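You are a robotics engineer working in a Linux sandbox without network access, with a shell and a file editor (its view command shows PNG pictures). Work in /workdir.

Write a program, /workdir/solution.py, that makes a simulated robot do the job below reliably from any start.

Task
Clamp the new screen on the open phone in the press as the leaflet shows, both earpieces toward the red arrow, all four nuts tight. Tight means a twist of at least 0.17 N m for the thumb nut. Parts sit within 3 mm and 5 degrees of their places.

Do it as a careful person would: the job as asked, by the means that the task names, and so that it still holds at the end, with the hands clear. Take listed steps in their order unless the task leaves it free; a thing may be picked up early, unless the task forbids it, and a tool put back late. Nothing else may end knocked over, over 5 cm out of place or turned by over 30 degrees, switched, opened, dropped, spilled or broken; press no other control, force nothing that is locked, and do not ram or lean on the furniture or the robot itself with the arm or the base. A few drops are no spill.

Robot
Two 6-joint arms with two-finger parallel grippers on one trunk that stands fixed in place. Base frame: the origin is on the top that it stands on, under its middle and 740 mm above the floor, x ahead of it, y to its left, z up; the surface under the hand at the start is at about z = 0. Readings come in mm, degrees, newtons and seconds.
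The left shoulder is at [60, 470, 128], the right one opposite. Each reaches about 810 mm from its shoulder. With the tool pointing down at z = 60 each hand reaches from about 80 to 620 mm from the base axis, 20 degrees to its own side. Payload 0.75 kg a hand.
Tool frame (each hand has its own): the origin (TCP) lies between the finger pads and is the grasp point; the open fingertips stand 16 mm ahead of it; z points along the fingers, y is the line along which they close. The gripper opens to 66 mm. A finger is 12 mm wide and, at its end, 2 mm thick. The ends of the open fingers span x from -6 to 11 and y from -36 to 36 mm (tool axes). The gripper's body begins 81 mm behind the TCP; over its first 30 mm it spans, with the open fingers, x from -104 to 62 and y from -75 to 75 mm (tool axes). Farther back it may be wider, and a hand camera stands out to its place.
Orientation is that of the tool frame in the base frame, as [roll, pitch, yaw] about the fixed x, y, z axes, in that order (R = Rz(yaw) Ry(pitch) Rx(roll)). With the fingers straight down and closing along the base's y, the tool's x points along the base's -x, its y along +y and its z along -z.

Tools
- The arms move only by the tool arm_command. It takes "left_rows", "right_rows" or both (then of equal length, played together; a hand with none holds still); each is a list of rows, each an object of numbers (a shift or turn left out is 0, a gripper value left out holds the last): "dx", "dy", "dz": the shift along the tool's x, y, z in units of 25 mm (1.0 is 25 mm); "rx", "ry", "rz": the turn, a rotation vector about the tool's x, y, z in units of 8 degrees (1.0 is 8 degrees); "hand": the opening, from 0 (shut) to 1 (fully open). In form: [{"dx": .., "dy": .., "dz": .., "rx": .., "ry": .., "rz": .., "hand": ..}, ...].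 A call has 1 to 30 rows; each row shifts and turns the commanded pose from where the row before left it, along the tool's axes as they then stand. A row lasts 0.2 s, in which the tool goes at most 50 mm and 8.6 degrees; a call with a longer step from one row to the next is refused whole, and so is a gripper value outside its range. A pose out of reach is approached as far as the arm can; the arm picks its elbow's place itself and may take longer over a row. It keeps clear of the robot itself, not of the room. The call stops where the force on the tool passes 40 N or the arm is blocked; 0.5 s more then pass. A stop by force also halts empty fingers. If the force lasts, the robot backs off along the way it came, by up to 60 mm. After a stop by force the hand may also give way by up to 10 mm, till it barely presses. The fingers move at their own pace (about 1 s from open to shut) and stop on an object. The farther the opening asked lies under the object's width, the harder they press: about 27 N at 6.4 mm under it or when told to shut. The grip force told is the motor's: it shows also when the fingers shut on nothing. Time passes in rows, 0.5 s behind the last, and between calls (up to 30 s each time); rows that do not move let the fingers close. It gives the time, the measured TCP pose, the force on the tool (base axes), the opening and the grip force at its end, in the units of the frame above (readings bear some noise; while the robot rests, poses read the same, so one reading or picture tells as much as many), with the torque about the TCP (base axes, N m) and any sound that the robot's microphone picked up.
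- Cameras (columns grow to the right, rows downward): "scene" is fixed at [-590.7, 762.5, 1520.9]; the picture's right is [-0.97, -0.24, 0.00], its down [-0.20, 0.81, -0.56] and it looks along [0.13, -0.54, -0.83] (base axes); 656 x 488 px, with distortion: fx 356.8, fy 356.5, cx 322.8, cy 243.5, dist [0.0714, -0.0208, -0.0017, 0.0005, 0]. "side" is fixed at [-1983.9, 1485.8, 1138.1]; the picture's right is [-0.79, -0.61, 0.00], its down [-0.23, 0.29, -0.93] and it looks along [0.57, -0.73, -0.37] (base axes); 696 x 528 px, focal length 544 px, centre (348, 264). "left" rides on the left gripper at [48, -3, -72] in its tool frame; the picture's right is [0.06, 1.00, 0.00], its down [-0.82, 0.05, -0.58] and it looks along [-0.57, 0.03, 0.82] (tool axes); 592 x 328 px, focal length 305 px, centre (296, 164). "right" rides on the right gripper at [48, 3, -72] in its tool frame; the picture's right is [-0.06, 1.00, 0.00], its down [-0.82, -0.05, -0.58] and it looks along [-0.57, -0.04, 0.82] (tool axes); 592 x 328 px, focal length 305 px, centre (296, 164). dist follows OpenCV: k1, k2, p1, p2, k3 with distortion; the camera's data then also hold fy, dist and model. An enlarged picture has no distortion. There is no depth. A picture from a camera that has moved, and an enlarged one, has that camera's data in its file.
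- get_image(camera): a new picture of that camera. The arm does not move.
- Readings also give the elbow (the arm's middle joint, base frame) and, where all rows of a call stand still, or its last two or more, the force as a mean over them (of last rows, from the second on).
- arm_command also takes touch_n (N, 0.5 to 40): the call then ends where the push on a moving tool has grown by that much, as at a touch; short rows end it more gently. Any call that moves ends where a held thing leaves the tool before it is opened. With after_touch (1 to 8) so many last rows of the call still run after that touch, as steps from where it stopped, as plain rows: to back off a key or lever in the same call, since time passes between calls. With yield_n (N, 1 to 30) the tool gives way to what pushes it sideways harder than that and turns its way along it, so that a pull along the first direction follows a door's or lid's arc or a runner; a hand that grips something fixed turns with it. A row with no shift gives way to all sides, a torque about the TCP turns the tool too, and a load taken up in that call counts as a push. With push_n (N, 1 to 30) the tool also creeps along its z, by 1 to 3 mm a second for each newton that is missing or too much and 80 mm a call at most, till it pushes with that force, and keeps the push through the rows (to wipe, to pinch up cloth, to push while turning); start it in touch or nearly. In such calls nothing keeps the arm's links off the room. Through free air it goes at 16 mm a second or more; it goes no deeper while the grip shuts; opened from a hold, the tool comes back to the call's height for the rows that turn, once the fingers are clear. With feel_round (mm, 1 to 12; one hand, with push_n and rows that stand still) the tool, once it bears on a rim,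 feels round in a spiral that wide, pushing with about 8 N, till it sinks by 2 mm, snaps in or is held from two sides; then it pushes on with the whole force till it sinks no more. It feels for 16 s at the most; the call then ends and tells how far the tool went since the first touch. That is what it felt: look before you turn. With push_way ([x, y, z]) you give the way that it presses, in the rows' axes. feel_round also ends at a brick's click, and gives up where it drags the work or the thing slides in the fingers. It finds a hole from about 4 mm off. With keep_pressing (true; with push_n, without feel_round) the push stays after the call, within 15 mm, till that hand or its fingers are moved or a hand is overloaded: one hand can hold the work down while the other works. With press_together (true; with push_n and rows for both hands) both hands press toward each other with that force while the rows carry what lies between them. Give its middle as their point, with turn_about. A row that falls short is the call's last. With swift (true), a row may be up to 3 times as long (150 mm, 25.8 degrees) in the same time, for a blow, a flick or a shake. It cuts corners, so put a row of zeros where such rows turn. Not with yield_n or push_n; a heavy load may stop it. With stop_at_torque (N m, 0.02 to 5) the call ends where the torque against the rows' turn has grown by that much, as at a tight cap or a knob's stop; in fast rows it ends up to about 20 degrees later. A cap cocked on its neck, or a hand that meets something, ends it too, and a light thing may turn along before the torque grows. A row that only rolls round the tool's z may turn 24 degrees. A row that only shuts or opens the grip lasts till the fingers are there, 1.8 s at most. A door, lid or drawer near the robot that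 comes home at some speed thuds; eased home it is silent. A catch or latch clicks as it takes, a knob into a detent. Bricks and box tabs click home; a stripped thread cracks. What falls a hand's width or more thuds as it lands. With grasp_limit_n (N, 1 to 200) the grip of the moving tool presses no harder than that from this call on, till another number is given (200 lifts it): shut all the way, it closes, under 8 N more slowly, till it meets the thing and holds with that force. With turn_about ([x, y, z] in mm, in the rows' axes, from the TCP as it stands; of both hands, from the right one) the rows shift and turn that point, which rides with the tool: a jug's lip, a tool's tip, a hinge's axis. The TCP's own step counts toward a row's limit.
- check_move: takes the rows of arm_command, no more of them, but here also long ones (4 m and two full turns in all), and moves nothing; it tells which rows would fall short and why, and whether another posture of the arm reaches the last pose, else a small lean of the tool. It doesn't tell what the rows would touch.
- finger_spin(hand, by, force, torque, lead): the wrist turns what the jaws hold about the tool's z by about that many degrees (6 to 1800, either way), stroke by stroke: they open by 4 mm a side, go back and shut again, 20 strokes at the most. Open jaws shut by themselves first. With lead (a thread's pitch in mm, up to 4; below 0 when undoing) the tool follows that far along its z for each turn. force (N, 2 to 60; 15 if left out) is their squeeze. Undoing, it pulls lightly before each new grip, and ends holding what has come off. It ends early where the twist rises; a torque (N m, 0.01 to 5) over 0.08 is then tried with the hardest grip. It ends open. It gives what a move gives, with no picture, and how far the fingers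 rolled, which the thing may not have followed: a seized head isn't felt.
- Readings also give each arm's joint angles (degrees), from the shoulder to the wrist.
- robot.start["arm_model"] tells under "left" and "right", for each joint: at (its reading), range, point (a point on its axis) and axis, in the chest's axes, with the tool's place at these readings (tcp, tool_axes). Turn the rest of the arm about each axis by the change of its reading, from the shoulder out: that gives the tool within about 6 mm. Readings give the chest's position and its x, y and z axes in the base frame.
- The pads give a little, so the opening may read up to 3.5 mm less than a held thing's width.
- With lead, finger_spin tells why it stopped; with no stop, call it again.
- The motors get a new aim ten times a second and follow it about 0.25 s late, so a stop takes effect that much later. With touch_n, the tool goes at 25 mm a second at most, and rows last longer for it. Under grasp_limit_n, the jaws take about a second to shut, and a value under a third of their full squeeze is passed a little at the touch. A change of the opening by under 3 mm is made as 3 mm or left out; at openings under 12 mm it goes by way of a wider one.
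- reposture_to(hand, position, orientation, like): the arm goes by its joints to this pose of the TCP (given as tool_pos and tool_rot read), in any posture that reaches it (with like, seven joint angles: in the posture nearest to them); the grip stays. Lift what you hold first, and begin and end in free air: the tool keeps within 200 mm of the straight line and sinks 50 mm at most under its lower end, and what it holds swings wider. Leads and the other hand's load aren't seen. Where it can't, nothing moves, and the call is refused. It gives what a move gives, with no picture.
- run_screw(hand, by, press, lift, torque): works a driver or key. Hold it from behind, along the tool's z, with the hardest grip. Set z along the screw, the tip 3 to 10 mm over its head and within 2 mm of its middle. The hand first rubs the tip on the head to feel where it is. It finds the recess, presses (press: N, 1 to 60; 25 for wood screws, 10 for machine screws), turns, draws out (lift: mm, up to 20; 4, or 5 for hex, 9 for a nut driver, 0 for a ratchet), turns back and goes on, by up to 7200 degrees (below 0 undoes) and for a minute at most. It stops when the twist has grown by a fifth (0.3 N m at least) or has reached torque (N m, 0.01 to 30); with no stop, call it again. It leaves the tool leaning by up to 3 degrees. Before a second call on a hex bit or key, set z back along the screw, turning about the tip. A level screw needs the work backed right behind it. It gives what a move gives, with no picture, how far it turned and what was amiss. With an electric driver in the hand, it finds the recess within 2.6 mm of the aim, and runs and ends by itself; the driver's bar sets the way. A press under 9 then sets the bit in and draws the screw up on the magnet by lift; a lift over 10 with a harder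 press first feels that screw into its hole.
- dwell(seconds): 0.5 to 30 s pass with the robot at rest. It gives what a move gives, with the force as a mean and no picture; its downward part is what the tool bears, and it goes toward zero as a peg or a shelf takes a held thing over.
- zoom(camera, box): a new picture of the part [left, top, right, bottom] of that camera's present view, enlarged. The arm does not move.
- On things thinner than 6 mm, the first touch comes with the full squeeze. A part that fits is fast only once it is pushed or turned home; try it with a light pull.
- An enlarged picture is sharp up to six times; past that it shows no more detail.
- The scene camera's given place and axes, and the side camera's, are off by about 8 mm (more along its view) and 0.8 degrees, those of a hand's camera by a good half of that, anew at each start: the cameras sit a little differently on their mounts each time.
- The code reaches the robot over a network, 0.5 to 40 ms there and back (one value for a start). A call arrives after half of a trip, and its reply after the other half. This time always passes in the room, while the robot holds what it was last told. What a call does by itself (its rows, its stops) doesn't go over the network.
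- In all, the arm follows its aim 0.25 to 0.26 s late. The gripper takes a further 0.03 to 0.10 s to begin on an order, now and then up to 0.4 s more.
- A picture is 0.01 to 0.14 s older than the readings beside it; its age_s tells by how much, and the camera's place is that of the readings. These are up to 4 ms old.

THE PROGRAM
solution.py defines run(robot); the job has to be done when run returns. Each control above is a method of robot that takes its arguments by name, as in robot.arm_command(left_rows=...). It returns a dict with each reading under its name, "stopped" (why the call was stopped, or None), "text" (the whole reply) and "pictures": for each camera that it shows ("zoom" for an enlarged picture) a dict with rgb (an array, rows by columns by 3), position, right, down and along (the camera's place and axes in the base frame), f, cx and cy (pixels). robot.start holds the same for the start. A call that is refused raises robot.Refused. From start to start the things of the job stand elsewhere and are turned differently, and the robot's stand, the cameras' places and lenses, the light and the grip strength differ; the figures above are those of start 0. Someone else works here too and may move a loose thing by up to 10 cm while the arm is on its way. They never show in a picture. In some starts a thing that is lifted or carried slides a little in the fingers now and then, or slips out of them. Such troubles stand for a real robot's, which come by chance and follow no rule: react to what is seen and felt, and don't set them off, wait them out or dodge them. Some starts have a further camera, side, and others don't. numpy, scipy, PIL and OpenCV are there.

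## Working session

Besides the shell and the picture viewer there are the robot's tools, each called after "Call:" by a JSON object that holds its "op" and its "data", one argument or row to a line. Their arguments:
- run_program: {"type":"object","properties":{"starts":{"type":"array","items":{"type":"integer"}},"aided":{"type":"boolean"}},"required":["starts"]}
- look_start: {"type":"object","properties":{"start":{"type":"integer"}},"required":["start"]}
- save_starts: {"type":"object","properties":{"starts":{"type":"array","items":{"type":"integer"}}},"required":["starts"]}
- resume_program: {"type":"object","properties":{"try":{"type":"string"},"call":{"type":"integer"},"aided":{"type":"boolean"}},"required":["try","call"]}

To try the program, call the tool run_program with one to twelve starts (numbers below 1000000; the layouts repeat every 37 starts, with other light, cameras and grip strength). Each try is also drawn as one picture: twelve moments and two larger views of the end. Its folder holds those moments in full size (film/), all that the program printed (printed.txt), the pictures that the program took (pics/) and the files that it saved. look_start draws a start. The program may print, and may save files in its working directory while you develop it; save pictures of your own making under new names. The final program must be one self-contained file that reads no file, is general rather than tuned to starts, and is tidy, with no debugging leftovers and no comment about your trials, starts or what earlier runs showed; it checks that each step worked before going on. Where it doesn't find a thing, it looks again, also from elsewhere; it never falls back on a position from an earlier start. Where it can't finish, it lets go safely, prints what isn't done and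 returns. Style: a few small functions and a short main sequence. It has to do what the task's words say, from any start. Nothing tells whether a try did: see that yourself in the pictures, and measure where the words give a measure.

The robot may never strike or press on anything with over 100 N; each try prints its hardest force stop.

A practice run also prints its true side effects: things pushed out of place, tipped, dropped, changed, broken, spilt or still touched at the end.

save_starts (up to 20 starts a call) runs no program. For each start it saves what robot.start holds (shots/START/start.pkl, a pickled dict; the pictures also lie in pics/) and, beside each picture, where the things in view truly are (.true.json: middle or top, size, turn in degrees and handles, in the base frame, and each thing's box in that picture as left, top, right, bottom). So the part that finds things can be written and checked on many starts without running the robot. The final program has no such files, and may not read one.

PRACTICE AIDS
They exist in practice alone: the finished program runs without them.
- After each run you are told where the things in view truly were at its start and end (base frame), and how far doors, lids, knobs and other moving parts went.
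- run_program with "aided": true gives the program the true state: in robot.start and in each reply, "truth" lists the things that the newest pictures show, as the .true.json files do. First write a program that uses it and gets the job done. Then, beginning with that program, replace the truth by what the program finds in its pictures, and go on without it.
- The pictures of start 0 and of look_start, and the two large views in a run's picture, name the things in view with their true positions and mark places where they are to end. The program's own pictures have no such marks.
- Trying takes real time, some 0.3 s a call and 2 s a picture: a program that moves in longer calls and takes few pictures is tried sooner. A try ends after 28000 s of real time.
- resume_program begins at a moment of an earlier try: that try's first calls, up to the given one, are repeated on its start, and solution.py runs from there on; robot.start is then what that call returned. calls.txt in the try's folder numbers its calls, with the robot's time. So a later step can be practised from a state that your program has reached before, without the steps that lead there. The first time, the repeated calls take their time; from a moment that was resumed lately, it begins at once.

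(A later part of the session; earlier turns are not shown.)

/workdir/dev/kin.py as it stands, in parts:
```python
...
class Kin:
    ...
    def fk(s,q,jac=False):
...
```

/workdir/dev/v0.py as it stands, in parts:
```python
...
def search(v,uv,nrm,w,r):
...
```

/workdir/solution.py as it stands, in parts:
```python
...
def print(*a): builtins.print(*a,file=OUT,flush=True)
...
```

```bash
cd /workdir; ls; ls dev runs; cat dev/x0.py; cat dev/kin.py; cat dev/v0.py; cat solution.py | head -150
```

```text
dev
mont.py
pics
runs
shots
solution.py
start0
dev:
a1.py
a2.py
a3.py
a4.py
a5.py
a6.py
a7.py
a8.py
kin.py
press_fit.pkl
press_fit2.pkl
v0.py
x0.py

runs:
002_start0
003_start0
004_start1
005_start0
005_start17
005_start4
005_start9
006_start0
007_start6
008_start6
009_start0
009_start13
009_start17
009_start3
009_start4
009_start9
import numpy as np, time, pickle
from scipy.spatial.transform import Rotation as Rot
np.set_printoptions(precision=2,suppress=True,linewidth=200)
def rpy(a): return Rot.from_euler('xyz',a,degrees=True).as_matrix()
def down(yaw,tilt=0):
    return Rot.from_euler('z',yaw,degrees=True).as_matrix()@np.diag([-1.,1,-1])@Rot.from_euler('y',-tilt,degrees=True).as_matrix()
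class X:
    def __init__(s,robot):
        s.r=robot; s.last=robot.start; s.log=[]
        s.cmd={h:s.pose(h) for h in('left','right')}
    def pose(s,h): return np.array(s.last[h+'_tool_pos']),rpy(s.last[h+'_tool_rot'])
    def rows(s,h,P,R,step=40,ang=8):
        p0,R0=s.cmd[h]; P=np.array(P,float)
        w=Rot.from_matrix(R0.T@R).as_rotvec(degrees=True)
        n=max(1,int(np.ceil(max(np.linalg.norm(P-p0)/step,np.linalg.norm(w)/ang))))
        rows=[];Rk=R0
        for k in range(n):
            d=Rk.T@(P-p0)/n/25; r=w/n/8
            rows.append(dict(dx=d[0],dy=d[1],dz=d[2],rx=r[0],ry=r[1],rz=r[2]))
            Rk=Rk@Rot.from_rotvec(w/n,degrees=True).as_matrix()
        return rows
    def move(s,h,P,R,hand=None,step=40,pad=0,**kw):
        rows=s.rows(h,P,R,step)+[dict(dx=0) for _ in range(pad)]
        if hand is not None: rows[0]['hand']=hand
        t=time.time()
        for i in range(0,len(rows),30):
            s.last=s.r.arm_command(**{h+'_rows':rows[i:i+30]},**kw)
        s.cmd[h]=(np.array(P,float),R)
        p,Q=s.pose(h)
        print(h,'cmd',np.array(P),'err',p-P,'rot',Rot.from_matrix(Q@R.T).as_rotvec(degrees=True),'F',s.last[h+'_contact_force'],'stop',s.last['stopped'],'t',s.last['clock'],'real %.1f'%(time.time()-t),list(s.last.get('pictures',{})))
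    def pic(s,h):
        t=time.time();r=s.r.get_image(camera=h)
        s.log.append((dict(s.last,pictures=None),r['pictures'][h],h)); print('pic %.1f'%(time.time()-t))
        return r
import numpy as np
from scipy.spatial.transform import Rotation as Rot
def rx(a): c,s=np.cos(a),np.sin(a); return np.array([[1,0,0],[0,c,-s],[0,s,c]])
def ry(a): c,s=np.cos(a),np.sin(a); return np.array([[c,0,s],[0,1,0],[-s,0,c]])
def rz(a): c,s=np.cos(a),np.sin(a); return np.array([[c,-s,0],[s,c,0],[0,0,1]])
class Kin:
    def __init__(s,m,chest):
        idx=[i for i,a in enumerate(m['axis']) if np.linalg.norm(a)>0.5]; s.idx=idx
        s.q0=np.array(m['at'])[idx]; s.ax=np.array(m['axis'])[idx]; s.ax/=np.linalg.norm(s.ax,axis=1)[:,None]
        s.pt=np.array(m['point'])[idx]+chest; s.p=np.array(m['tcp'])+chest
        s.R=Rot.from_matrix(np.array(m['tool_axes']).T).as_matrix(); s.range=np.array(m['range'])[idx]
    def fk(s,q,jac=False):
        R=np.eye(3);t=np.zeros(3);A=[];P=[]
        for i in range(6):
            A.append(R@s.ax[i]);P.append(R@s.pt[i]+t)
            Q=Rot.from_rotvec(s.ax[i]*np.radians(q[i]-s.q0[i])).as_matrix()
            t=t+R@(s.pt[i]-Q@s.pt[i]);R=R@Q
        p=R@s.p+t;RR=R@s.R
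        if jac:
            A=np.array(A);P=np.array(P)
            return p,RR,np.vstack([np.cross(A,p-P).T,A.T]),A,P
        return p,RR
    def ik(s,p,R,q):
        q=np.array(q,float)
        for _ in range(60):
            a,Q,J,_,_=s.fk(q,True)
            e=np.r_[p-a,Rot.from_matrix(R@Q.T).as_rotvec()*200]
            if np.abs(e).max()<1e-3:break
            J=J.copy();J[3:]*=200
            d=np.degrees(np.linalg.solve(J.T@J+np.eye(6),J.T@e))
            q+=d*min(1,20/np.abs(d).max())
        return q
import numpy as np,cv2
from scipy.optimize import least_squares
from scipy.spatial.transform import Rotation as Rot
from scipy.ndimage import gaussian_filter1d
def rv(w): return cv2.Rodrigues(np.asarray(w,float))[0]
class V:
    def __init__(s,p):
        s.rgb=p['rgb'];s.f=p['f'];s.c=np.array([p['cx'],p['cy']]);s.t=np.array(p['position'],float)
        s.R=Rot.from_matrix(np.array([p['right'],p['down'],p['along']]).T).as_matrix()
        s.img=s.rgb.astype(np.float32)
    def proj(s,X,R=None,t=None):
        Y=(X-(s.t if t is None else t))@(s.R if R is None else R)
        return Y[...,:2]/np.maximum(Y[...,2:],1)*s.f+s.c
def seg(a,b,step=3):
    a=np.array(a,float);b=np.array(b,float);n=max(2,int(np.linalg.norm(b-a)/step));t=(np.arange(n)+.5)/n
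    return a+t[:,None]*(b-a),np.tile((b-a)/np.linalg.norm(b-a),(n,1))
def segn(a,b,n):
    a=np.array(a,float);b=np.array(b,float);t=(np.arange(n)+.5)/n
    return a+t[:,None]*(b-a),np.tile((b-a)/np.linalg.norm(b-a),(n,1))
def circ(c,r,n=16,a0=0,a1=2*np.pi):
    a=a0+(np.arange(n)+.5)/n*(a1-a0)
    return np.array(c)+r*np.c_[np.cos(a),np.sin(a),0*a],np.c_[-np.sin(a),np.cos(a),0*a]
def cat(L): return tuple(np.concatenate(x) for x in zip(*L))
def rrect(a,b,r,z,n=(30,50,5)):
    return cat([segn([a,-b+r,z],[a,b-r,z],n[1]),circ([a-r,b-r,z],r,n[2],0,np.pi/2),segn([a-r,b,z],[-a+r,b,z],n[0]),circ([-a+r,b-r,z],r,n[2],np.pi/2,np.pi),
       segn([-a,b-r,z],[-a,-b+r,z],n[1]),circ([-a+r,-b+r,z],r,n[2],np.pi,1.5*np.pi),segn([-a+r,-b,z],[a-r,-b,z],n[0]),circ([a-r,-b+r,z],r,n[2],1.5*np.pi,2*np.pi)])
def search(v,uv,nrm,w,r):
    # w: (n,3) colour weights of (outside - inside)
    s=np.arange(-r,r+.01,.5);tg=nrm[:,::-1]*[1,-1]
    pr=0
    for k in(-1,0,1):
        p=(uv[:,None]+k*tg[:,None]+s[None,:,None]*nrm[:,None]-.5).astype(np.float32)
        pr=pr+cv2.remap(v.img,p[...,0],p[...,1],cv2.INTER_LINEAR,borderMode=cv2.BORDER_REPLICATE)/3
    import os
    G=float(os.environ.get('G',2.2))
    lin=((pr/255)**G*w[:,None]).sum(2)
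    pr=(pr*w[:,None]).sum(2);d=gaussian_filter1d(pr,1.6,axis=1,order=1,mode='nearest')*2
    i=d.argmax(1);n=np.arange(len(i));st=d[n,i]
    d=gaussian_filter1d(lin,1.6,axis=1,order=1,mode='nearest')
    i=np.clip(np.where(abs(np.arange(len(s))-i[:,None])<=3,d,-9).argmax(1),1,len(s)-2);a,b,c=d[n,i-1],d[n,i],d[n,i+1]
    off=s[i]+.5*np.clip(.5*(a-c)/np.minimum(a-2*b+c,-1e-12),-1,1)
    return off,st*((b>=a)&(b>=c))
def fingermask(shape,v):
    u=(np.stack(np.meshgrid(np.arange(shape[1]),np.arange(shape[0])),-1)-v.c)/v.f*305.3+[296,164]
    x=np.abs(u[...,0]-305);y=u[...,1]
    return (x>80)&(y>100+np.maximum(x-110,0)*.3)&(x>80+(y-140)*.3)
import numpy as np, time, pickle
from scipy.spatial.transform import Rotation as Rot
np.set_printoptions(precision=2,suppress=True,linewidth=200)
def rpy(a): return Rot.from_euler('xyz',a,degrees=True).as_matrix()
def down(yaw,tilt=0):
    return Rot.from_euler('z',yaw,degrees=True).as_matrix()@np.diag([-1.,1,-1])@Rot.from_euler('y',-tilt,degrees=True).as_matrix()
class X:
    def __init__(s,robot):
        s.r=robot; s.last=robot.start; s.log=[]
        s.cmd={h:s.pose(h) for h in('left','right')}
    def pose(s,h): return np.array(s.last[h+'_tool_pos']),rpy(s.last[h+'_tool_rot'])
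    def rows(s,h,P,R,step=40,ang=8):
        p0,R0=s.cmd[h]; P=np.array(P,float)
        w=Rot.from_matrix(R0.T@R).as_rotvec(degrees=True)
        n=max(1,int(np.ceil(max(np.linalg.norm(P-p0)/step,np.linalg.norm(w)/ang))))
        rows=[];Rk=R0
        for k in range(n):
            d=Rk.T@(P-p0)/n/25; r=w/n/8
            rows.append(dict(dx=d[0],dy=d[1],dz=d[2],rx=r[0],ry=r[1],rz=r[2]))
            Rk=Rk@Rot.from_rotvec(w/n,degrees=True).as_matrix()
        return rows
    def move(s,h,P,R,hand=None,step=40,pad=0,**kw):
        rows=s.rows(h,P,R,step)+[dict(dx=0) for _ in range(pad)]
        if hand is not None: rows[0]['hand']=hand
        t=time.time()
        for i in range(0,len(rows),30):
            s.last=s.r.arm_command(**{h+'_rows':rows[i:i+30]},**kw)
        s.cmd[h]=(np.array(P,float),R)
        p,Q=s.pose(h)
        print(h,'cmd',np.array(P),'err',p-P,'rot',Rot.from_matrix(Q@R.T).as_rotvec(degrees=True),'F',s.last[h+'_contact_force'],'stop',s.last['stopped'],'t',s.last['clock'],'real %.1f'%(time.time()-t),list(s.last.get('pictures',{})))
    def pic(s,h):
        t=time.time();r=s.r.get_image(camera=h)
        s.log.append((dict(s.last,pictures=None),r['pictures'][h],h)); print('pic %.1f'%(time.time()-t))
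        return r
import numpy as np
from scipy.spatial.transform import Rotation as Rot
def rx(a): c,s=np.cos(a),np.sin(a); return np.array([[1,0,0],[0,c,-s],[0,s,c]])
def ry(a): c,s=np.cos(a),np.sin(a); return np.array([[c,0,s],[0,1,0],[-s,0,c]])
def rz(a): c,s=np.cos(a),np.sin(a); return np.array([[c,-s,0],[s,c,0],[0,0,1]])
class Kin:
    def __init__(s,m,chest):
        idx=[i for i,a in enumerate(m['axis']) if np.linalg.norm(a)>0.5]; s.idx=idx
        s.q0=np.array(m['at'])[idx]; s.ax=np.array(m['axis'])[idx]; s.ax/=np.linalg.norm(s.ax,axis=1)[:,None]
        s.pt=np.array(m['point'])[idx]+chest; s.p=np.array(m['tcp'])+chest
        s.R=Rot.from_matrix(np.array(m['tool_axes']).T).as_matrix(); s.range=np.array(m['range'])[idx]
    def fk(s,q,jac=False):
        R=np.eye(3);t=np.zeros(3);A=[];P=[]
        for i in range(6):
            A.append(R@s.ax[i]);P.append(R@s.pt[i]+t)
            Q=Rot.from_rotvec(s.ax[i]*np.radians(q[i]-s.q0[i])).as_matrix()
            t=t+R@(s.pt[i]-Q@s.pt[i]);R=R@Q
        p=R@s.p+t;RR=R@s.R
        if jac:
            A=np.array(A);P=np.array(P)
            return p,RR,np.vstack([np.cross(A,p-P).T,A.T]),A,P
        return p,RR
    def ik(s,p,R,q):
        q=np.array(q,float)
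        for _ in range(60):
            a,Q,J,_,_=s.fk(q,True)
            e=np.r_[p-a,Rot.from_matrix(R@Q.T).as_rotvec()*200]
            if np.abs(e).max()<1e-3:break
            J=J.copy();J[3:]*=200
            d=np.degrees(np.linalg.solve(J.T@J+np.eye(6),J.T@e))
            q+=d*min(1,20/np.abs(d).max())
        return q
import builtins,cv2
OUT=open('out.txt','w')
def print(*a): builtins.print(*a,file=OUT,flush=True)
def run(robot):
    x=X(robot); L=[]; rng=np.random.default_rng(int(robot.start['right_tool_pos'][0]))
    T={t['name']:t for t in robot.start['truth']}
    c=np.array(T['new screen']['centre'])*[1,1,0]+[-43,-219,0]
    K={h:Kin(robot.start['arm_model'][h],np.array([0,0,128.])) for h in('left','right')}
    def q_of(h): return np.array(x.last[h+'_joint angles'])[K[h].idx]
    def sync(h,P,R):
        x.last=robot.reposture_to(hand=h,position=[float(v) for v in P],orientation=list(Rot.from_matrix(R).as_euler('xyz',degrees=True)));x.cmd[h]=(np.array(P,float),R)
    def mv(h,P,R,tag,**k):
        q0=q_of(h);c0=K[h].ik(*x.cmd[h],q0);x.move(h,P,R,**k)
        L.append((h,tag,q0,c0,q_of(h),K[h].ik(P,R,q_of(h)),{a:b for a,b in x.last.items() if a not in('pictures','truth')}))
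        if x.last['stopped']: print(x.last['text']); sync(h,P,R)
    sync('left',[300,400,250],down(0));sync('right',[280,-400,250],down(0))
    for h,sg in (('right',1),('left',-1)):
        S=np.array([60,-470*sg,0.])
        for i in range(14):
            while True:
                yaw=sg*(70+rng.uniform(-120,100)); z=rng.uniform(100,200);tilt=rng.uniform(-25,25);R=down(yaw,tilt)
                ax=R@[-.45,0,.89];cam=c+[0,0,16]-ax*(z+56)/-ax[2]+np.r_[rng.normal(0,15,2),0];P=cam-R@[48,0,-72]
                W=P-200*R[:,2]-S-[0,0,128]
                if np.linalg.norm(W)<592 and P[2]>110 and P[0]>120 and W[0]>50 and P[0]<c[0]+90:break
            mv(h,P,R,'big');x.pic(h)
        for i in range(7):
            r=rng.uniform(200,560);a=sg*np.radians(rng.uniform(35,70) if r>300 else rng.uniform(0,40));P=S+[r*np.cos(a),r*np.sin(a),rng.uniform(110,130)];P[0]=min(P[0],c[0]+100)
            mv(h,P+[0,0,20],down(sg*50),'big');mv(h,P,down(sg*50),'mid')
            qc=K[h].ik(P,down(sg*50),q_of(h))
            for j in range(12):
                d=rng.uniform(-1,1,6)*[.6,2.2,1.3,.9,.9,.9]
                mv(h,*K[h].fk(qc+d),'small')
        mv(h,[280,-400*sg,250],down(0),'big')
    pickle.dump((robot.start['arm_model'],L,x.log,robot.start['truth']),open('log.pkl','wb'))
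```

```bash
cd /workdir; cat runs/009_start13/out.txt | head -60; ls runs/009_start0 runs/009_start0/pics; cat dev/a3.py; cat dev/a7.py
```

```text
right cmd [358.76 -80.14 144.41] err [-0.76 -4.76 -8.21] rot [-0.64  0.42 -0.58] F [-15.3, -19.8, -6.4] stop None t 5.5 real 2.1 []
pic 3.7
right cmd [ 311.92 -137.01  149.68] err [ -0.32   0.01 -15.38] rot [-1.93  1.61 -0.37] F [11.0, 12.9, 0.9] stop None t 7.0 real 1.9 []
pic 1.4
right cmd [267.56 -32.43 146.07] err [-1.46 -3.27 -6.67] rot [-0.81  0.29  0.14] F [-5.7, -19.0, -4.3] stop None t 9.3 real 3.0 []
pic 1.6
right cmd [336.22 -22.04 151.3 ] err [-0.72 -0.46 -6.8 ] rot [-0.74  0.22  0.22] F [-15.1, -20.6, -6.8] stop None t 11.2 real 3.4 []
pic 2.9
right cmd [405.82 -74.2  153.54] err [-34.42  26.1  -24.64] rot [ 2.04  1.36 77.34] F [9.5, 12.9, -1.5] stop None t 13.9 real 3.9 []
pic 1.3
right cmd [392.94 -82.63 153.68] err [-21.34  34.33 -24.58] rot [  2.46   0.33 111.88] F [14.9, 21.7, 4.4] stop None t 14.6 real 1.1 []
pic 1.1
right cmd [394.43 -41.65 140.91] err [-56.93 -22.95 -21.21] rot [  2.45   0.72 111.02] F [12.5, 15.1, 0.4] stop None t 15.6 real 1.1 []
pic 1.2
right cmd [ 358.45 -138.29  165.7 ] err [ -7.05  73.39 -28.  ] rot [ -2.87 -23.36 147.75] F [-10.6, -13.7, -5.8] stop None t 16.5 real 1.4 []
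pic 2.2
right cmd [ 239.24 -254.22  221.97] err [124.76 188.92 -78.17] rot [-21.85 -43.42 171.1 ] F [-12.8, -14.3, -5.2] stop None t 17.2 real 1.9 []
pic 1.3
right cmd [ 264.3  -112.36  177.44] err [102.    34.66 -63.64] rot [  16.97   25.32 -152.64] F [13.7, 16.8, 0.7] stop None t 17.9 real 1.1 []
pic 1.4
right cmd [357.34 -34.2  187.46] err [  8.16 -46.1  -74.66] rot [-11.25   5.95 -96.94] F [14.1, 16.2, 1.5] stop None t 18.7 real 1.0 []
pic 1.0
right cmd [223.2  -14.74 173.03] err [158.6   -5.66 -56.63] rot [  11.57   13.36 -107.42] F [-15.8, -21.1, -4.6] stop None t 19.8 real 1.4 []
pic 1.0
right cmd [254.44  13.38 172.34] err [129.16 -39.98 -78.44] rot [  8.29  10.39 -92.08] F [23.7, 30.0, 3.4] stop None t 20.7 real 1.4 []
pic 1.3
right cmd [388.56 -82.16 119.19] err [-80.16 -36.54 -77.29] rot [   8.96    9.13 -116.18] F [-7.8, -11.4, 0.5] stop stopped in row 16 (right hand): the force on the tool passed its limit at 41 N (the readings are from after the stop); the commanded pose is now the measured one t 24.4 real 5.4 []
clock: 24.4
left_tool_pos: [301.0, 400.1, 244.3]
left_tool_rot: [179.5, -1.3, -179.9]
left_contact_force: [2.0, 0.5, 2.5]
left_ft_torque: [-0.03, 0.17, -0.02]
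left_opening: 66.0
left_finger_force: 0.1
left_joint angles: [16.3, -19.5, 0.0, 106.9, -0.1, 94.0, 16.3]
left_elbow: [18.0, 482.0, 431.0]
right_tool_pos: [308.4, -118.7, 41.9]
right_tool_rot: [169.3, -1.0, 166.1]
right_contact_force: [-7.8, -11.4, 0.5]
right_ft_torque: [0.29, -0.15, -0.08]
right_opening: 66.0
right_finger_force: 0.0
right_joint angles: [52.3, 16.8, 0.0, 105.4, 7.0, 48.6, 62.0]
right_elbow: [147.9, -356.0, 398.1]
right joints allow a turn about the tool's z of: [110.0, -230.0]
chest position: [0.0, -0.2, 127.9]
chest axes: [[1.0, 0.0, 0.0], [0.0, 1.0, 0.0], [0.0, 0.0, 1.0]]
stops so far: 1, the hardest at 41 N
stopped in row 16 (right hand): the force on the tool passed its limit at 41 N (the readings are from after the stop); the commanded pose is now the measured one
pic 1.2
right cmd [ 420.92 -158.21  141.49] err [  0.18   1.81 -20.39] rot [-1.67  1.9   0.59] F [17.1, 13.9, 1.2] stop None t 28.5 real 2.9 []
right cmd [ 420.92 -158.21  121.49] err [  0.48   1.31 -11.69] rot [-1.33  1.37  0.1 ] F [12.9, 10.0, 1.6] stop None t 29.2 real 1.4 []
right cmd [ 424.41 -162.65  109.02] err [-1.91  2.35 -6.32] rot [-0.45  0.52  0.13] F [5.4, 6.2, 3.9] stop None t 29.9 real 1.4 []
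right cmd [ 414.68 -156.04  128.84] err [  1.12  -1.46 -24.24] rot [-2.38  2.32 -0.02] F [0.1, -0.7, -8.2] stop None t 30.6 real 2.3 []
right cmd [ 422.72 -157.23  130.18] err [ -2.82   0.83 -20.08] rot [-1.71  1.85 -0.03] F [-4.6, -2.7, -8.3] stop None t 31.3 real 0.7 []
right cmd [ 418.23 -157.92  116.32] err [ 0.67 -0.28 -9.52] rot [-0.73  1.15 -0.53] F [8.8, 7.4, 4.2] stop None t 32.0 real 1.3 []
right cmd [ 425.19 -155.34  110.43] err [-3.89 -0.66 -5.63] rot [-0.78  0.79  0.2 ] F [-13.7, -11.9, -1.4] stop None t 32.8 real 1.3 []
right cmd [ 414.04 -159.61  109.78] err [ 0.96  1.81 -9.68] rot [-0.77  0.4   0.54] F [7.3, 6.5, 2.1] stop None t 33.5 real 1.2 []
right cmd [ 428.91 -159.71  120.15] err [ -3.61  -0.49 -15.65] rot [-1.53  1.87 -0.13] F [-8.5, -5.9, -3.9] stop None t 34.2 real 1.6 []
right cmd [ 421.35 -156.6   104.77] err [ 0.55  0.8  -3.87] rot [-0.31  0.16  0.09] F [-6.9, -7.0, 0.9] stop None t 34.9 real 1.2 []
runs/009_start0:
calls.txt
film
film.png
log.pkl
out.txt
pics
printed.txt
solution.py

runs/009_start0/pics:
000_left.json
000_left.png
000_right.json
000_right.png
000_scene.json
000_scene.png
000_side.json
000_side.png
005_right.json
005_right.png
007_right.json
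007_right.png
010_right.json
010_right.png
012_right.json
012_right.png
014_right.json
014_right.png
017_right.json
017_right.png
019_right.json
019_right.png
021_right.json
021_right.png
023_right.json
023_right.png
026_right.json
026_right.png
028_right.json
028_right.png
030_right.json
030_right.png
033_right.json
033_right.png
035_right.json
035_right.png
151_left.json
151_left.png
153_left.json
153_left.png
155_left.json
155_left.png
158_left.json
158_left.png
160_left.json
160_left.png
162_left.json
162_left.png
164_left.json
164_left.png
167_left.json
167_left.png
169_left.json
169_left.png
171_left.json
171_left.png
174_left.json
174_left.png
176_left.json
176_left.png
178_left.json
178_left.png
181_left.json
181_left.png
import pickle,sys
sys.path.insert(0,'dev')
from v0 import *
np.set_printoptions(precision=2,suppress=True,linewidth=200)
Y=np.ones(3)/3;RED=np.array([-1,.5,.5])
names='hx hy hr sx sy sr sz A B r ay0 ay1 ax'.split()
g0=np.array([15,69,5.6,52,93,3.5,1,60,104,6,83,100,16.6])
def model(g):
    hx,hy,hr,sx,sy,sr,sz,A,B,r,ay0,ay1,ax=g;C=[];W=[];K=[]
    def add(c,w,k):C.append(c);W.append(np.tile(w,(len(c[0]),1)));K.extend([k]*len(c[0]))
    add(rrect(A,B,r,0),Y,0)
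    for a in(1,-1):
        for b in(1,-1):
            add(circ([a*hx,b*hy,0],hr,20),Y,1);add(circ([a*sx,b*sy,sz],sr,10),-Y,2)
    T=[[-ax,ay0,0],[ax,ay0,0],[0,ay1,0]]
    for i in range(3):add(segn(T[i],T[(i+1)%3],10),RED,3)
    return *cat(C),np.concatenate(W),np.array(K)
def measure(v,g,R,t,r):
    X,T,W,K=model(g);uv=v.proj(X,R,t);d=v.proj(X+T*.1,R,t)-uv;d/=np.linalg.norm(d,axis=1)[:,None]+1e-9
    n=np.c_[-d[:,1],d[:,0]]
    out=np.c_[T[:,1],-T[:,0],0*T[:,0]]
    n*=np.sign(((v.proj(X+out*.1,R,t)-uv)*n).sum(1))[:,None]
    H,Wd=v.rgb.shape[:2]
    ok=(uv[:,0]>3)&(uv[:,0]<Wd-3)&(uv[:,1]>3)&(uv[:,1]<H-3)
    ii=np.clip(uv.astype(int),0,[Wd-1,H-1]);ok&=~v.mask[ii[:,1],ii[:,0]]
    ok&=(K!=0)|(((t-X)*out).sum(1)<0)
    off,st=search(v,uv,n,W,r);ok&=st>np.where(K==1,2,4)
    return np.where(ok)[0],(uv+n*off[:,None])[ok],n[ok]
def fit(v,g,R,t,rs):
    X=model(g)[0]
    for r in rs:
        i,p,n=measure(v,g,R,t,r)
        if len(i)<30:return R,t,9,0
        f=lambda x:np.r_[((v.proj(X[i],rv(x[3:]/200)@R,t+x[:3])-p)*n).sum(1),x*.02*r/5]
        s=least_squares(f,np.zeros(6),loss='cauchy',f_scale=r/6);R=rv(s.x[3:]/200)@R;t=t+s.x[:3]
    return R,t,np.median(abs(s.fun)),(abs(s.fun)<.7).sum()
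def coarse(v,g,c):
    # search image shift using dark mask
    X=model(g)[0][model(g)[3]==0];best=None
    gr=cv2.GaussianBlur(np.log(v.img.mean(2)+15),(0,0),2)
    ins=X*[.93,.96,1];ou=X*[1.07,1.04,1];H,Wd=gr.shape
    for dx in range(-40,41,3):
        for dy in range(-40,41,3):
            t=v.t-c+[dx,dy,0];a=v.proj(ins,v.R,t).astype(int);b=v.proj(ou,v.R,t).astype(int)
            ok=((a>=0)&(b>=0)&(a<[Wd,H])&(b<[Wd,H])).all(1);a=a[ok];b=b[ok];m=~v.mask[b[:,1],b[:,0]]
            sc=np.clip(gr[b[m,1],b[m,0]]-gr[a[m,1],a[m,0]],-.5,.5).sum()
            if best is None or sc>best[0]:best=(sc,t)
    return best[1]
if __name__=='__main__':
    D=[]
    for s in(0,4,9,17):
        M,L,P,T=pickle.load(open(f'runs/005_start{s}/log.pkl','rb'))
        c=np.array([t for t in T if t['name']=='new screen'][0]['centre'])*[1,1,0]+[-45,-218,14]
        for k,(r,p,h) in enumerate(P):
            v=V(p);v.mask=fingermask(v.rgb.shape,v)
            if v.f<400: R,t,e,n=fit(v,g0,v.R,coarse(v,g0,c),[14,10,6,4,3]);base=len(D)
            D.append(dict(s=s,k=k,h=h,r=r,v=v,R=R,t=t,base=base,c=c,ok=n>100))
            if v.f<400:print(s,k,round(e,2),n,end=' | ')
    g=g0
    for it in range(3):
        ms=[measure(d['v'],g,D[d['base']]['R'],D[d['base']]['t'],4 if d['v'].f>400 else 3) if d['ok'] else None for d in D]
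        B=[i for i,d in enumerate(D) if d['base']==i and d['ok']];ix={b:j for j,b in enumerate(B)}
        def f(x):
            X=model(x[:13])[0];r=[[(x[1]-69)*100]]
            for d,m in zip(D,ms):
                if m is None:continue
                b=D[d['base']];y=x[13+6*ix[d['base']]:][:6]
                r.append(((d['v'].proj(X[m[0]],rv(y[3:]/200)@b['R'],b['t']+y[:3])-m[1])*m[2]).sum(1))
            return np.concatenate(r)
        from scipy.sparse import lil_matrix
        x0=np.r_[g,np.zeros(6*len(B))];S=lil_matrix((len(f(x0)),len(x0)));S[:,:13]=1;o=1
        for d,m in zip(D,ms):
            if m is None:continue
            S[o:o+len(m[0]),13+6*ix[d['base']]:19+6*ix[d['base']]]=1;o+=len(m[0])
        s=least_squares(f,x0,jac_sparsity=S,loss='cauchy',f_scale=.4,max_nfev=25,x_scale='jac');g=s.x[:13]
        for b in B:
            y=s.x[13+6*ix[b]:][:6];D[b]['R']=rv(y[3:]/200)@D[b]['R'];D[b]['t']=D[b]['t']+y[:3]
        print('\n',dict(zip(names,g.round(2).tolist())),np.median(abs(s.fun)))
    pickle.dump((g,D),open('dev/press_fit.pkl','wb'))
import sys;sys.path.insert(0,'dev')
from a3 import *
from kin import *
g,D=pickle.load(open('dev/press_fit2.pkl','rb'))
SC=100/103.45
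def grav(k,q):
    p,R,J,A,P=k.fk(q,True)
    pts=[(P[1]+P[3]*0+P[2])/2,P[3]*.6+P[2]*.4,P[4],P[4]*.6+p*.4];ms=[.8,.5,.4,.7];first=[1,2,3,5]
    return np.array([sum(m*np.cross(x-P[j],[0,0,-9.81])@A[j]/1000 for x,m,f in zip(pts,ms,first) if f>=j) for j in range(6)])
for mode in (0,1,2):
  print('mode',mode)
  for s in (0,4,9,17):
    M,L,P,T=pickle.load(open(f'runs/005_start{s}/log.pkl','rb'))
    c=np.array([t for t in T if t['name']=='new screen'][0]['centre'])*[1,1,0]+[-45,-218,14]
    O=[];K={h:Kin(M[h],np.array([0,0,128.])) for h in M}
    sg={};prev={h:K[h].q0 for h in K}
    for h,cm,r in L:
        q=np.array(r[h+'_joint angles'])[K[h].idx];sg[r['clock']]=np.sign(q-prev[h]);prev[h]=q
    for i,d in enumerate(D):
        if d['s']!=s or d['base']!=i or not d['ok']:continue
        h=d['h'];q=np.array(d['r'][h+'_joint angles'])[K[h].idx]
        O.append((h,q,K[h].fk(q),grav(K[h],q),sg[d['r']['clock']],d))
    def f(x,show=False):
        r=[]
        for h,q,(p,R),G,S,d in O:
            y=x[4:28] if h=='left' else x[28:]
            p2,R2=K[h].fk(q+y[:6]+G*y[12:18]*(mode>0)+S*y[18:24]*(mode>1));v=d['v'];dR=R2@R.T
            Rc=dR@v.R@rv(np.radians(y[9:12]));tc=p2+dR@(v.t-p)+R2@y[6:9]
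            Z=rz(np.radians(x[3]));Rm=Z@d['R'];tm=Z@d['t']*SC+c+x[:3]
            look=v.R[:,2]*170
            r.append(np.r_[tc+Rc[:,2]*170-tm-Rm[:,2]*170,Rot.from_matrix(Rc@Rm.T).as_rotvec(degrees=True)*2])
        r=np.array(r)
        if show:return r
        pri=np.r_[[2]*6,[3]*3,[.5]*3,[.3]*6,[.2]*6]
        return np.r_[r.ravel()/.3,x[4:28]/pri,x[28:]/pri]
    z=least_squares(f,np.zeros(52),loss='soft_l1');r=f(z.x,True)
    print(s,'press',c+z.x[:3],z.x[3].round(2),'rms',np.sqrt((r**2).mean(0)),'med',np.median(abs(r),0))
    if mode>0:
        for y in(z.x[4:28],z.x[28:]):print('   off',y[:6],'cam',y[6:12],'g',y[12:18],'b',y[18:24])
```

```bash
cd /workdir; grep -c "stopped in" runs/009_start*/out.txt; for s in 0 3 4 9 13 17; do echo == $s; awk '/cmd/{print}' runs/009_start$s/out.txt | python3 -c "
import sys,re
for i,l in enumerate(sys.stdin):
    m=re.search(r'rot \[([^\]]*)\]',l); r=[float(x) for x in m.group(1).split()]
    if max(map(abs,r))>6: print(i,end=' ')
print()
"; done; python3 -c "
import pickle
M,L,P,T=pickle.load(open('runs/009_start0/log.pkl','rb'))
print(L[3][6]['text']); print(P[0][0].keys()); print({k:v for k,v in P[0][1].items() if k!='rgb'}); print(M['right']); print(T)
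"
```

```text
runs/009_start0/out.txt:0
runs/009_start13/out.txt:2
runs/009_start17/out.txt:0
runs/009_start3/out.txt:0
runs/009_start4/out.txt:0
runs/009_start9/out.txt:0
== 0
6 7 8 9 10 11 12 13 14 15 16 17 18 19 20 21 22 23 24 25 26 27 28 29 30 31 32 33 34 35 36 37 38 39 40 41 42 43 44 45 46 47 48 49 50 51 52 53 54 55 56 57 58 59 60 61 62 63 64 65 66 67 68 69 70 71 72 73 74 75 76 77 78 79 80 81 82 83 84 85 86 87 88 89 90 91 92 93 94 95 96 97 98 99 100 101 102 103 104 105 106 107 108 109 110 111 112 
== 3

== 4
120 121 122 123 124 125 126 127 128 129 130 131 132 133 134 135 136 137 138 139 140 141 142 143 144 145 146 147 148 149 150 151 152 153 154 155 156 157 158 159 160 161 162 163 164 165 166 167 168 169 170 171 172 173 174 175 176 177 178 179 180 181 182 183 184 185 186 187 188 189 190 191 192 193 194 195 196 197 198 199 200 201 202 203 204 205 206 207 208 209 210 211 212 213 214 215 216 217 218 219 220 221 222 223 224 225 
== 9
114 115 116 117 118 119 120 121 122 123 124 125 126 127 128 129 130 131 132 133 134 135 136 137 138 139 140 141 142 143 144 145 146 147 148 149 150 151 152 153 154 155 156 157 158 159 160 161 162 163 164 165 166 167 168 169 170 171 172 173 174 175 176 177 178 179 180 181 182 183 184 185 186 187 188 189 190 191 192 193 194 195 196 197 198 199 200 201 202 203 204 205 206 207 208 209 210 211 212 213 214 215 216 217 218 219 220 221 222 223 224 225 
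== 13
4 5 6 7 8 9 10 11 12 13 
== 17

clock: 14.4
left_tool_pos: [302.2, 400.3, 244.0]
left_tool_rot: [179.6, -1.2, 179.7]
left_contact_force: [6.6, -1.1, 1.3]
left_ft_torque: [0.0, -0.19, -0.05]
left_opening: 65.9
left_finger_force: 0.1
left_joint angles: [16.1, -19.4, 0.0, 106.9, 0.0, 93.7, 15.8]
left_elbow: [18.1, 481.8, 431.0]
right_tool_pos: [271.2, -206.4, 163.2]
right_tool_rot: [177.9, 22.1, -68.4]
right_contact_force: [11.1, 10.5, 2.7]
right_ft_torque: [-0.29, 0.25, 0.18]
right_opening: 65.9
right_finger_force: 0.1
right_joint angles: [38.7, -6.2, 0.0, 112.5, 23.1, 70.6, -80.6]
right_elbow: [81.0, -452.9, 433.1]
right joints allow a turn about the tool's z of: [250.0, -90.0]
chest position: [-0.1, -0.1, 128.1]
chest axes: [[1.0, 0.0, 0.0], [0.0, 1.0, 0.0], [0.0, 0.0, 1.0]]
dict_keys(['stopped', 'text', 'clock', 'left_tool_pos', 'left_tool_rot', 'left_contact_force', 'left_ft_torque', 'left_opening', 'left_finger_force', 'left_joint angles', 'left_elbow', 'right_tool_pos', 'right_tool_rot', 'right_contact_force', 'right_ft_torque', 'right_opening', 'right_finger_force', 'right_joint angles', 'right_elbow', "right joints allow a turn about the tool's z of", 'chest position', 'chest axes', 'truth', 'pictures'])
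{'position': array([ 231.6, -189.8,  262.7]), 'right': array([-0.9303, -0.3667,  0.0115]), 'down': array([-0.2994,  0.7772,  0.5534]), 'along': array([-0.2118,  0.5114, -0.8328]), 'f': 305.3, 'cx': 296.0, 'cy': 164.0, 'age_s': 0.033}
{'at': [38.81, -0.02, 0.0, 87.6, -0.08, 93.04, 38.67], 'range': [[-175.0, 175.0], [-104.0, 70.0], [0.0, 0.0], [2.0, 178.0], [-175.0, 175.0], [-105.0, 126.0], [-175.0, 175.0]], 'point': [[60.0, -470.0, -48.0], [60.0, -470.0, 0.0], [60.0, -470.0, 0.0], [106.3, -432.8, 300.1], [262.0, -307.5, 308.5], [339.9, -244.9, 312.8], [339.1, -245.7, 208.0]], 'axis': [[0.0, 0.0, 1.0], [-0.6267, 0.7793, 0.0], [0.0, 0.0, 0.0], [-0.6267, 0.7793, 0.0], [0.7786, 0.6261, 0.0423], [-0.6266, 0.7793, -0.0013], [-0.0076, -0.0078, -0.9999]], 'slides': [False, False, False, False, False, False, False], 'tcp': [338.5, -246.5, 113.0], 'tool_axes': [[-1.0, -0.0014, 0.0068], [-0.0015, 1.0, -0.0078], [-0.0068, -0.0078, -0.9999]]}
[{'name': 'press bed', 'centre': [273.0, 272.0, 18.0], 'size': [122.0, 58.0, 8.0], 'yaw': 0.0, 'tilt': 0, 'foot_top_z': [14.0, 22.0]}, {'name': 'open phone', 'centre': [180.0, 164.0, 18.0], 'size': [122.0, 58.0, 8.0], 'yaw': -90.0, 'tilt': 0, 'foot_top_z': [14.0, 22.0]}, {'name': 'new screen', 'centre': [258.0, 164.0, 15.0], 'size': [122.0, 58.0, 3.0], 'yaw': -90.0, 'tilt': 0, 'foot_top_z': [14.0, 17.0]}, {'name': 'press pad', 'centre': [336.0, 164.0, 18.0], 'size': [122.0, 58.0, 8.0], 'yaw': -90.0, 'tilt': 0, 'foot_top_z': [14.0, 22.0]}, {'name': 'pressure plate', 'centre': [246.0, -491.0, 4.0], 'size': [122.0, 58.0, 8.0], 'yaw': 142.0, 'tilt': 0, 'foot_top_z': [0.0, 8.0]}, {'name': 'guide pin', 'centre': [348.0, -224.0, 26.0], 'size': [10.0, 10.0, 44.0], 'yaw': 90.0, 'tilt': 0, 'foot_top_z': [4.0, 48.0]}, {'name': 'guide pin', 'centre': [348.0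, -262.0, 26.0], 'size': [10.0, 10.0, 44.0], 'yaw': 90.0, 'tilt': 0, 'foot_top_z': [4.0, 48.0]}, {'name': 'guide pin', 'centre': [348.0, -300.0, 26.0], 'size': [10.0, 10.0, 44.0], 'yaw': 90.0, 'tilt': 0, 'foot_top_z': [4.0, 48.0]}, {'name': 'guide pin', 'centre': [348.0, -338.0, 26.0], 'size': [10.0, 10.0, 44.0], 'yaw': 90.0, 'tilt': 0, 'foot_top_z': [4.0, 48.0]}, {'name': 'clamp bar', 'centre': [95.0, -113.0, 5.0], 'size': [18.0, 90.0, 10.0], 'yaw': -93.0, 'tilt': 0, 'foot_top_z': [0.0, 10.0]}, {'name': 'clamp bar', 'centre': [195.0, -362.0, 5.0], 'size': [18.0, 90.0, 10.0], 'yaw': -63.0, 'tilt': 0, 'foot_top_z': [0.0, 10.0]}, {'name': 'thumb nut', 'centre': [339.0, -104.0, 7.0], 'size': [25.0, 25.0, 14.0], 'yaw': 98.0, 'tilt': 0, 'foot_top_z': [0.0, 14.0]}, {'name': 'thumb nut', 'centre': [297.0, -463.0, 12.0], 'size': [25.0, 25.0, 14.0], 'yaw': -33.0, 'tilt': 90, 'foot_top_z': [-5.0, 28.0]}, {'name': 'thumb nut', 'centre': [413.0, -319.0, 7.0], 'size': [25.0, 25.0, 14.0], 'yaw': -62.0, 'tilt': 0, 'foot_top_z': [0.0, 14.0]}, {'name': 'thumb nut', 'centre': [393.0, -412.0, 7.0], 'size': [25.0, 25.0, 14.0], 'yaw': 10.0, 'tilt': 0, 'foot_top_z': [0.0, 14.0]}, {'name': 'leaflet', 'centre': [487.0, -56.0, 133.0], 'size': [420.0, 193.0, 265.0], 'yaw': -90.0, 'tilt': 0, 'foot_top_z': [0.0, 265.0]}]
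```

```bash
cd /workdir; cat > dev/a9.py <<'E'
import sys,pickle;sys.path.insert(0,'dev')
from kin import *
import matplotlib;matplotlib.use('Agg');import matplotlib.pyplot as plt
np.set_printoptions(precision=2,suppress=True,linewidth=200)
def grav(k,q):
    p,R,J,A,P=k.fk(q,True)
    pts=[(P[1]+P[2])/2,P[3]*.6+P[2]*.4,P[4],P[4]*.6+p*.4];ms=[.8,.5,.4,.7];first=[1,2,3,5]
    return np.array([sum(m*np.cross(x-P[j],[0,0,-9.81])@A[j]/1000 for x,m,f in zip(pts,ms,first) if f>=j) for j in range(6)])
fig,ax=plt.subplots(6,8,figsize=(24,15));c=0
for s in (0,3,4,9,13,17):
    M,L,P,T=pickle.load(open(f'runs/009_start{s}/log.pkl','rb'))
    for h in('right','left'):
        K=Kin(M[h],np.array([0,0,128.]))
        D=[l for l in L if l[0]==h and abs(l[5]-l[4]).max()<6]
        if len(D)<60: continue
        if c>=8: continue
        G=np.array([grav(K,l[4]) for l in D]);E=np.array([l[5]-l[4] for l in D]);dq=np.array([l[4]-l[2] for l in D]);big=np.array([l[1]=='big' for l in D])
        rad=np.array([np.linalg.norm(K.fk(l[4])[0][:2]-K.pt[0][:2]) for l in D])
        for j in range(6):
            x=G[:,j] if j in(1,2,4,3) else rad
            col=np.where(dq[:,j]>.12,'r',np.where(dq[:,j]<-.12,'b','0.7'))
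            ax[j,c].scatter(x[~big],E[~big,j],c=col[~big],s=10);ax[j,c].scatter(x[big],E[big,j],c=col[big],s=25,marker='x');ax[j,c].set_title(f'{s}{h} j{j+1}');ax[j,c].grid()
        c+=1
plt.tight_layout();plt.savefig('pics/fr.png',dpi=70)
E
python3 dev/a9.py 2>&1 | tail -3
```

```text
    import matplotlib;matplotlib.use('Agg');import matplotlib.pyplot as plt
    ^^^^^^^^^^^^^^^^^
ModuleNotFoundError: No module named 'matplotlib'
```

```bash
cd /workdir; cat > dev/pl.py <<'E'
import numpy as np,cv2
def panel(series,title='',W=300,H=220):
    im=np.full((H,W,3),255,np.uint8)
    xs=np.concatenate([np.asarray(s[0],float) for s in series]);ys=np.concatenate([np.asarray(s[1],float) for s in series])
    x0,x1,y0,y1=xs.min(),xs.max()+1e-9,ys.min(),ys.max()+1e-9
    f=lambda x,y:(int(40+(x-x0)/(x1-x0)*(W-50)),int(H-20-(y-y0)/(y1-y0)*(H-40)))
    for v in np.linspace(y0,y1,5): cv2.line(im,f(x0,v),f(x1,v),(220,220,220));cv2.putText(im,'%.2f'%v,(0,f(x0,v)[1]+3),0,.35,(0,0,0))
    for v in np.linspace(x0,x1,4): cv2.putText(im,'%.1f'%v,(f(v,y0)[0]-12,H-4),0,.35,(0,0,0))
    for s in series:
        for x,y in zip(s[0],s[1]): cv2.circle(im,f(x,y),s[3] if len(s)>3 else 2,s[2],-1)
    cv2.putText(im,title,(45,12),0,.45,(0,0,0));return im
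def grid(P,cols,path):
    P=P+[np.full_like(P[0],255)]*(-len(P)%cols)
    cv2.imwrite(path,np.vstack([np.hstack(P[i:i+cols]) for i in range(0,len(P),cols)]))
E
cat > dev/a9.py <<'E'
import sys,pickle;sys.path.insert(0,'dev')
from kin import *
from pl import *
np.set_printoptions(precision=2,suppress=True,linewidth=200)
def grav(k,q):
    p,R,J,A,P=k.fk(q,True)
    pts=[(P[1]+P[2])/2,P[3]*.6+P[2]*.4,P[4],P[4]*.6+p*.4];ms=[.8,.5,.4,.7];first=[1,2,3,5]
    return np.array([sum(m*np.cross(x-P[j],[0,0,-9.81])@A[j]/1000 for x,m,f in zip(pts,ms,first) if f>=j) for j in range(6)])
c=0;PP=[]
for s in (0,3,4,9,13,17):
    M,L,P,T=pickle.load(open(f'runs/009_start{s}/log.pkl','rb'))
    for h in('right','left'):
        K=Kin(M[h],np.array([0,0,128.]))
        D=[l for l in L if l[0]==h and abs(l[5]-l[4]).max()<6]
        if len(D)<60: continue
        if c>=6: continue
        G=np.array([grav(K,l[4]) for l in D]);E=np.array([l[5]-l[4] for l in D]);dq=np.array([l[4]-l[2] for l in D]);big=np.array([l[1]=='big' for l in D])
        rad=np.array([np.linalg.norm(K.fk(l[4])[0][:2]-K.pt[0][:2]) for l in D])
        for j in range(6):
            x=G[:,j] if j in(1,2,4,3) else rad
            S=[]
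            for m,col in((dq[:,j]>.12,(0,0,255)),(dq[:,j]<-.12,(255,0,0)),(abs(dq[:,j])<=.12,(170,170,170))):
                S+=[(x[m&~big],E[m&~big,j],col,2),(x[m&big],E[m&big,j],col,4)]
            PP.append(panel(S,f'{s}{h} j{j+1}'))
        c+=1
grid(PP,6,'pics/fr.png')
E
python3 dev/a9.py 2>&1 | tail -3
```

```text
(no output)
```

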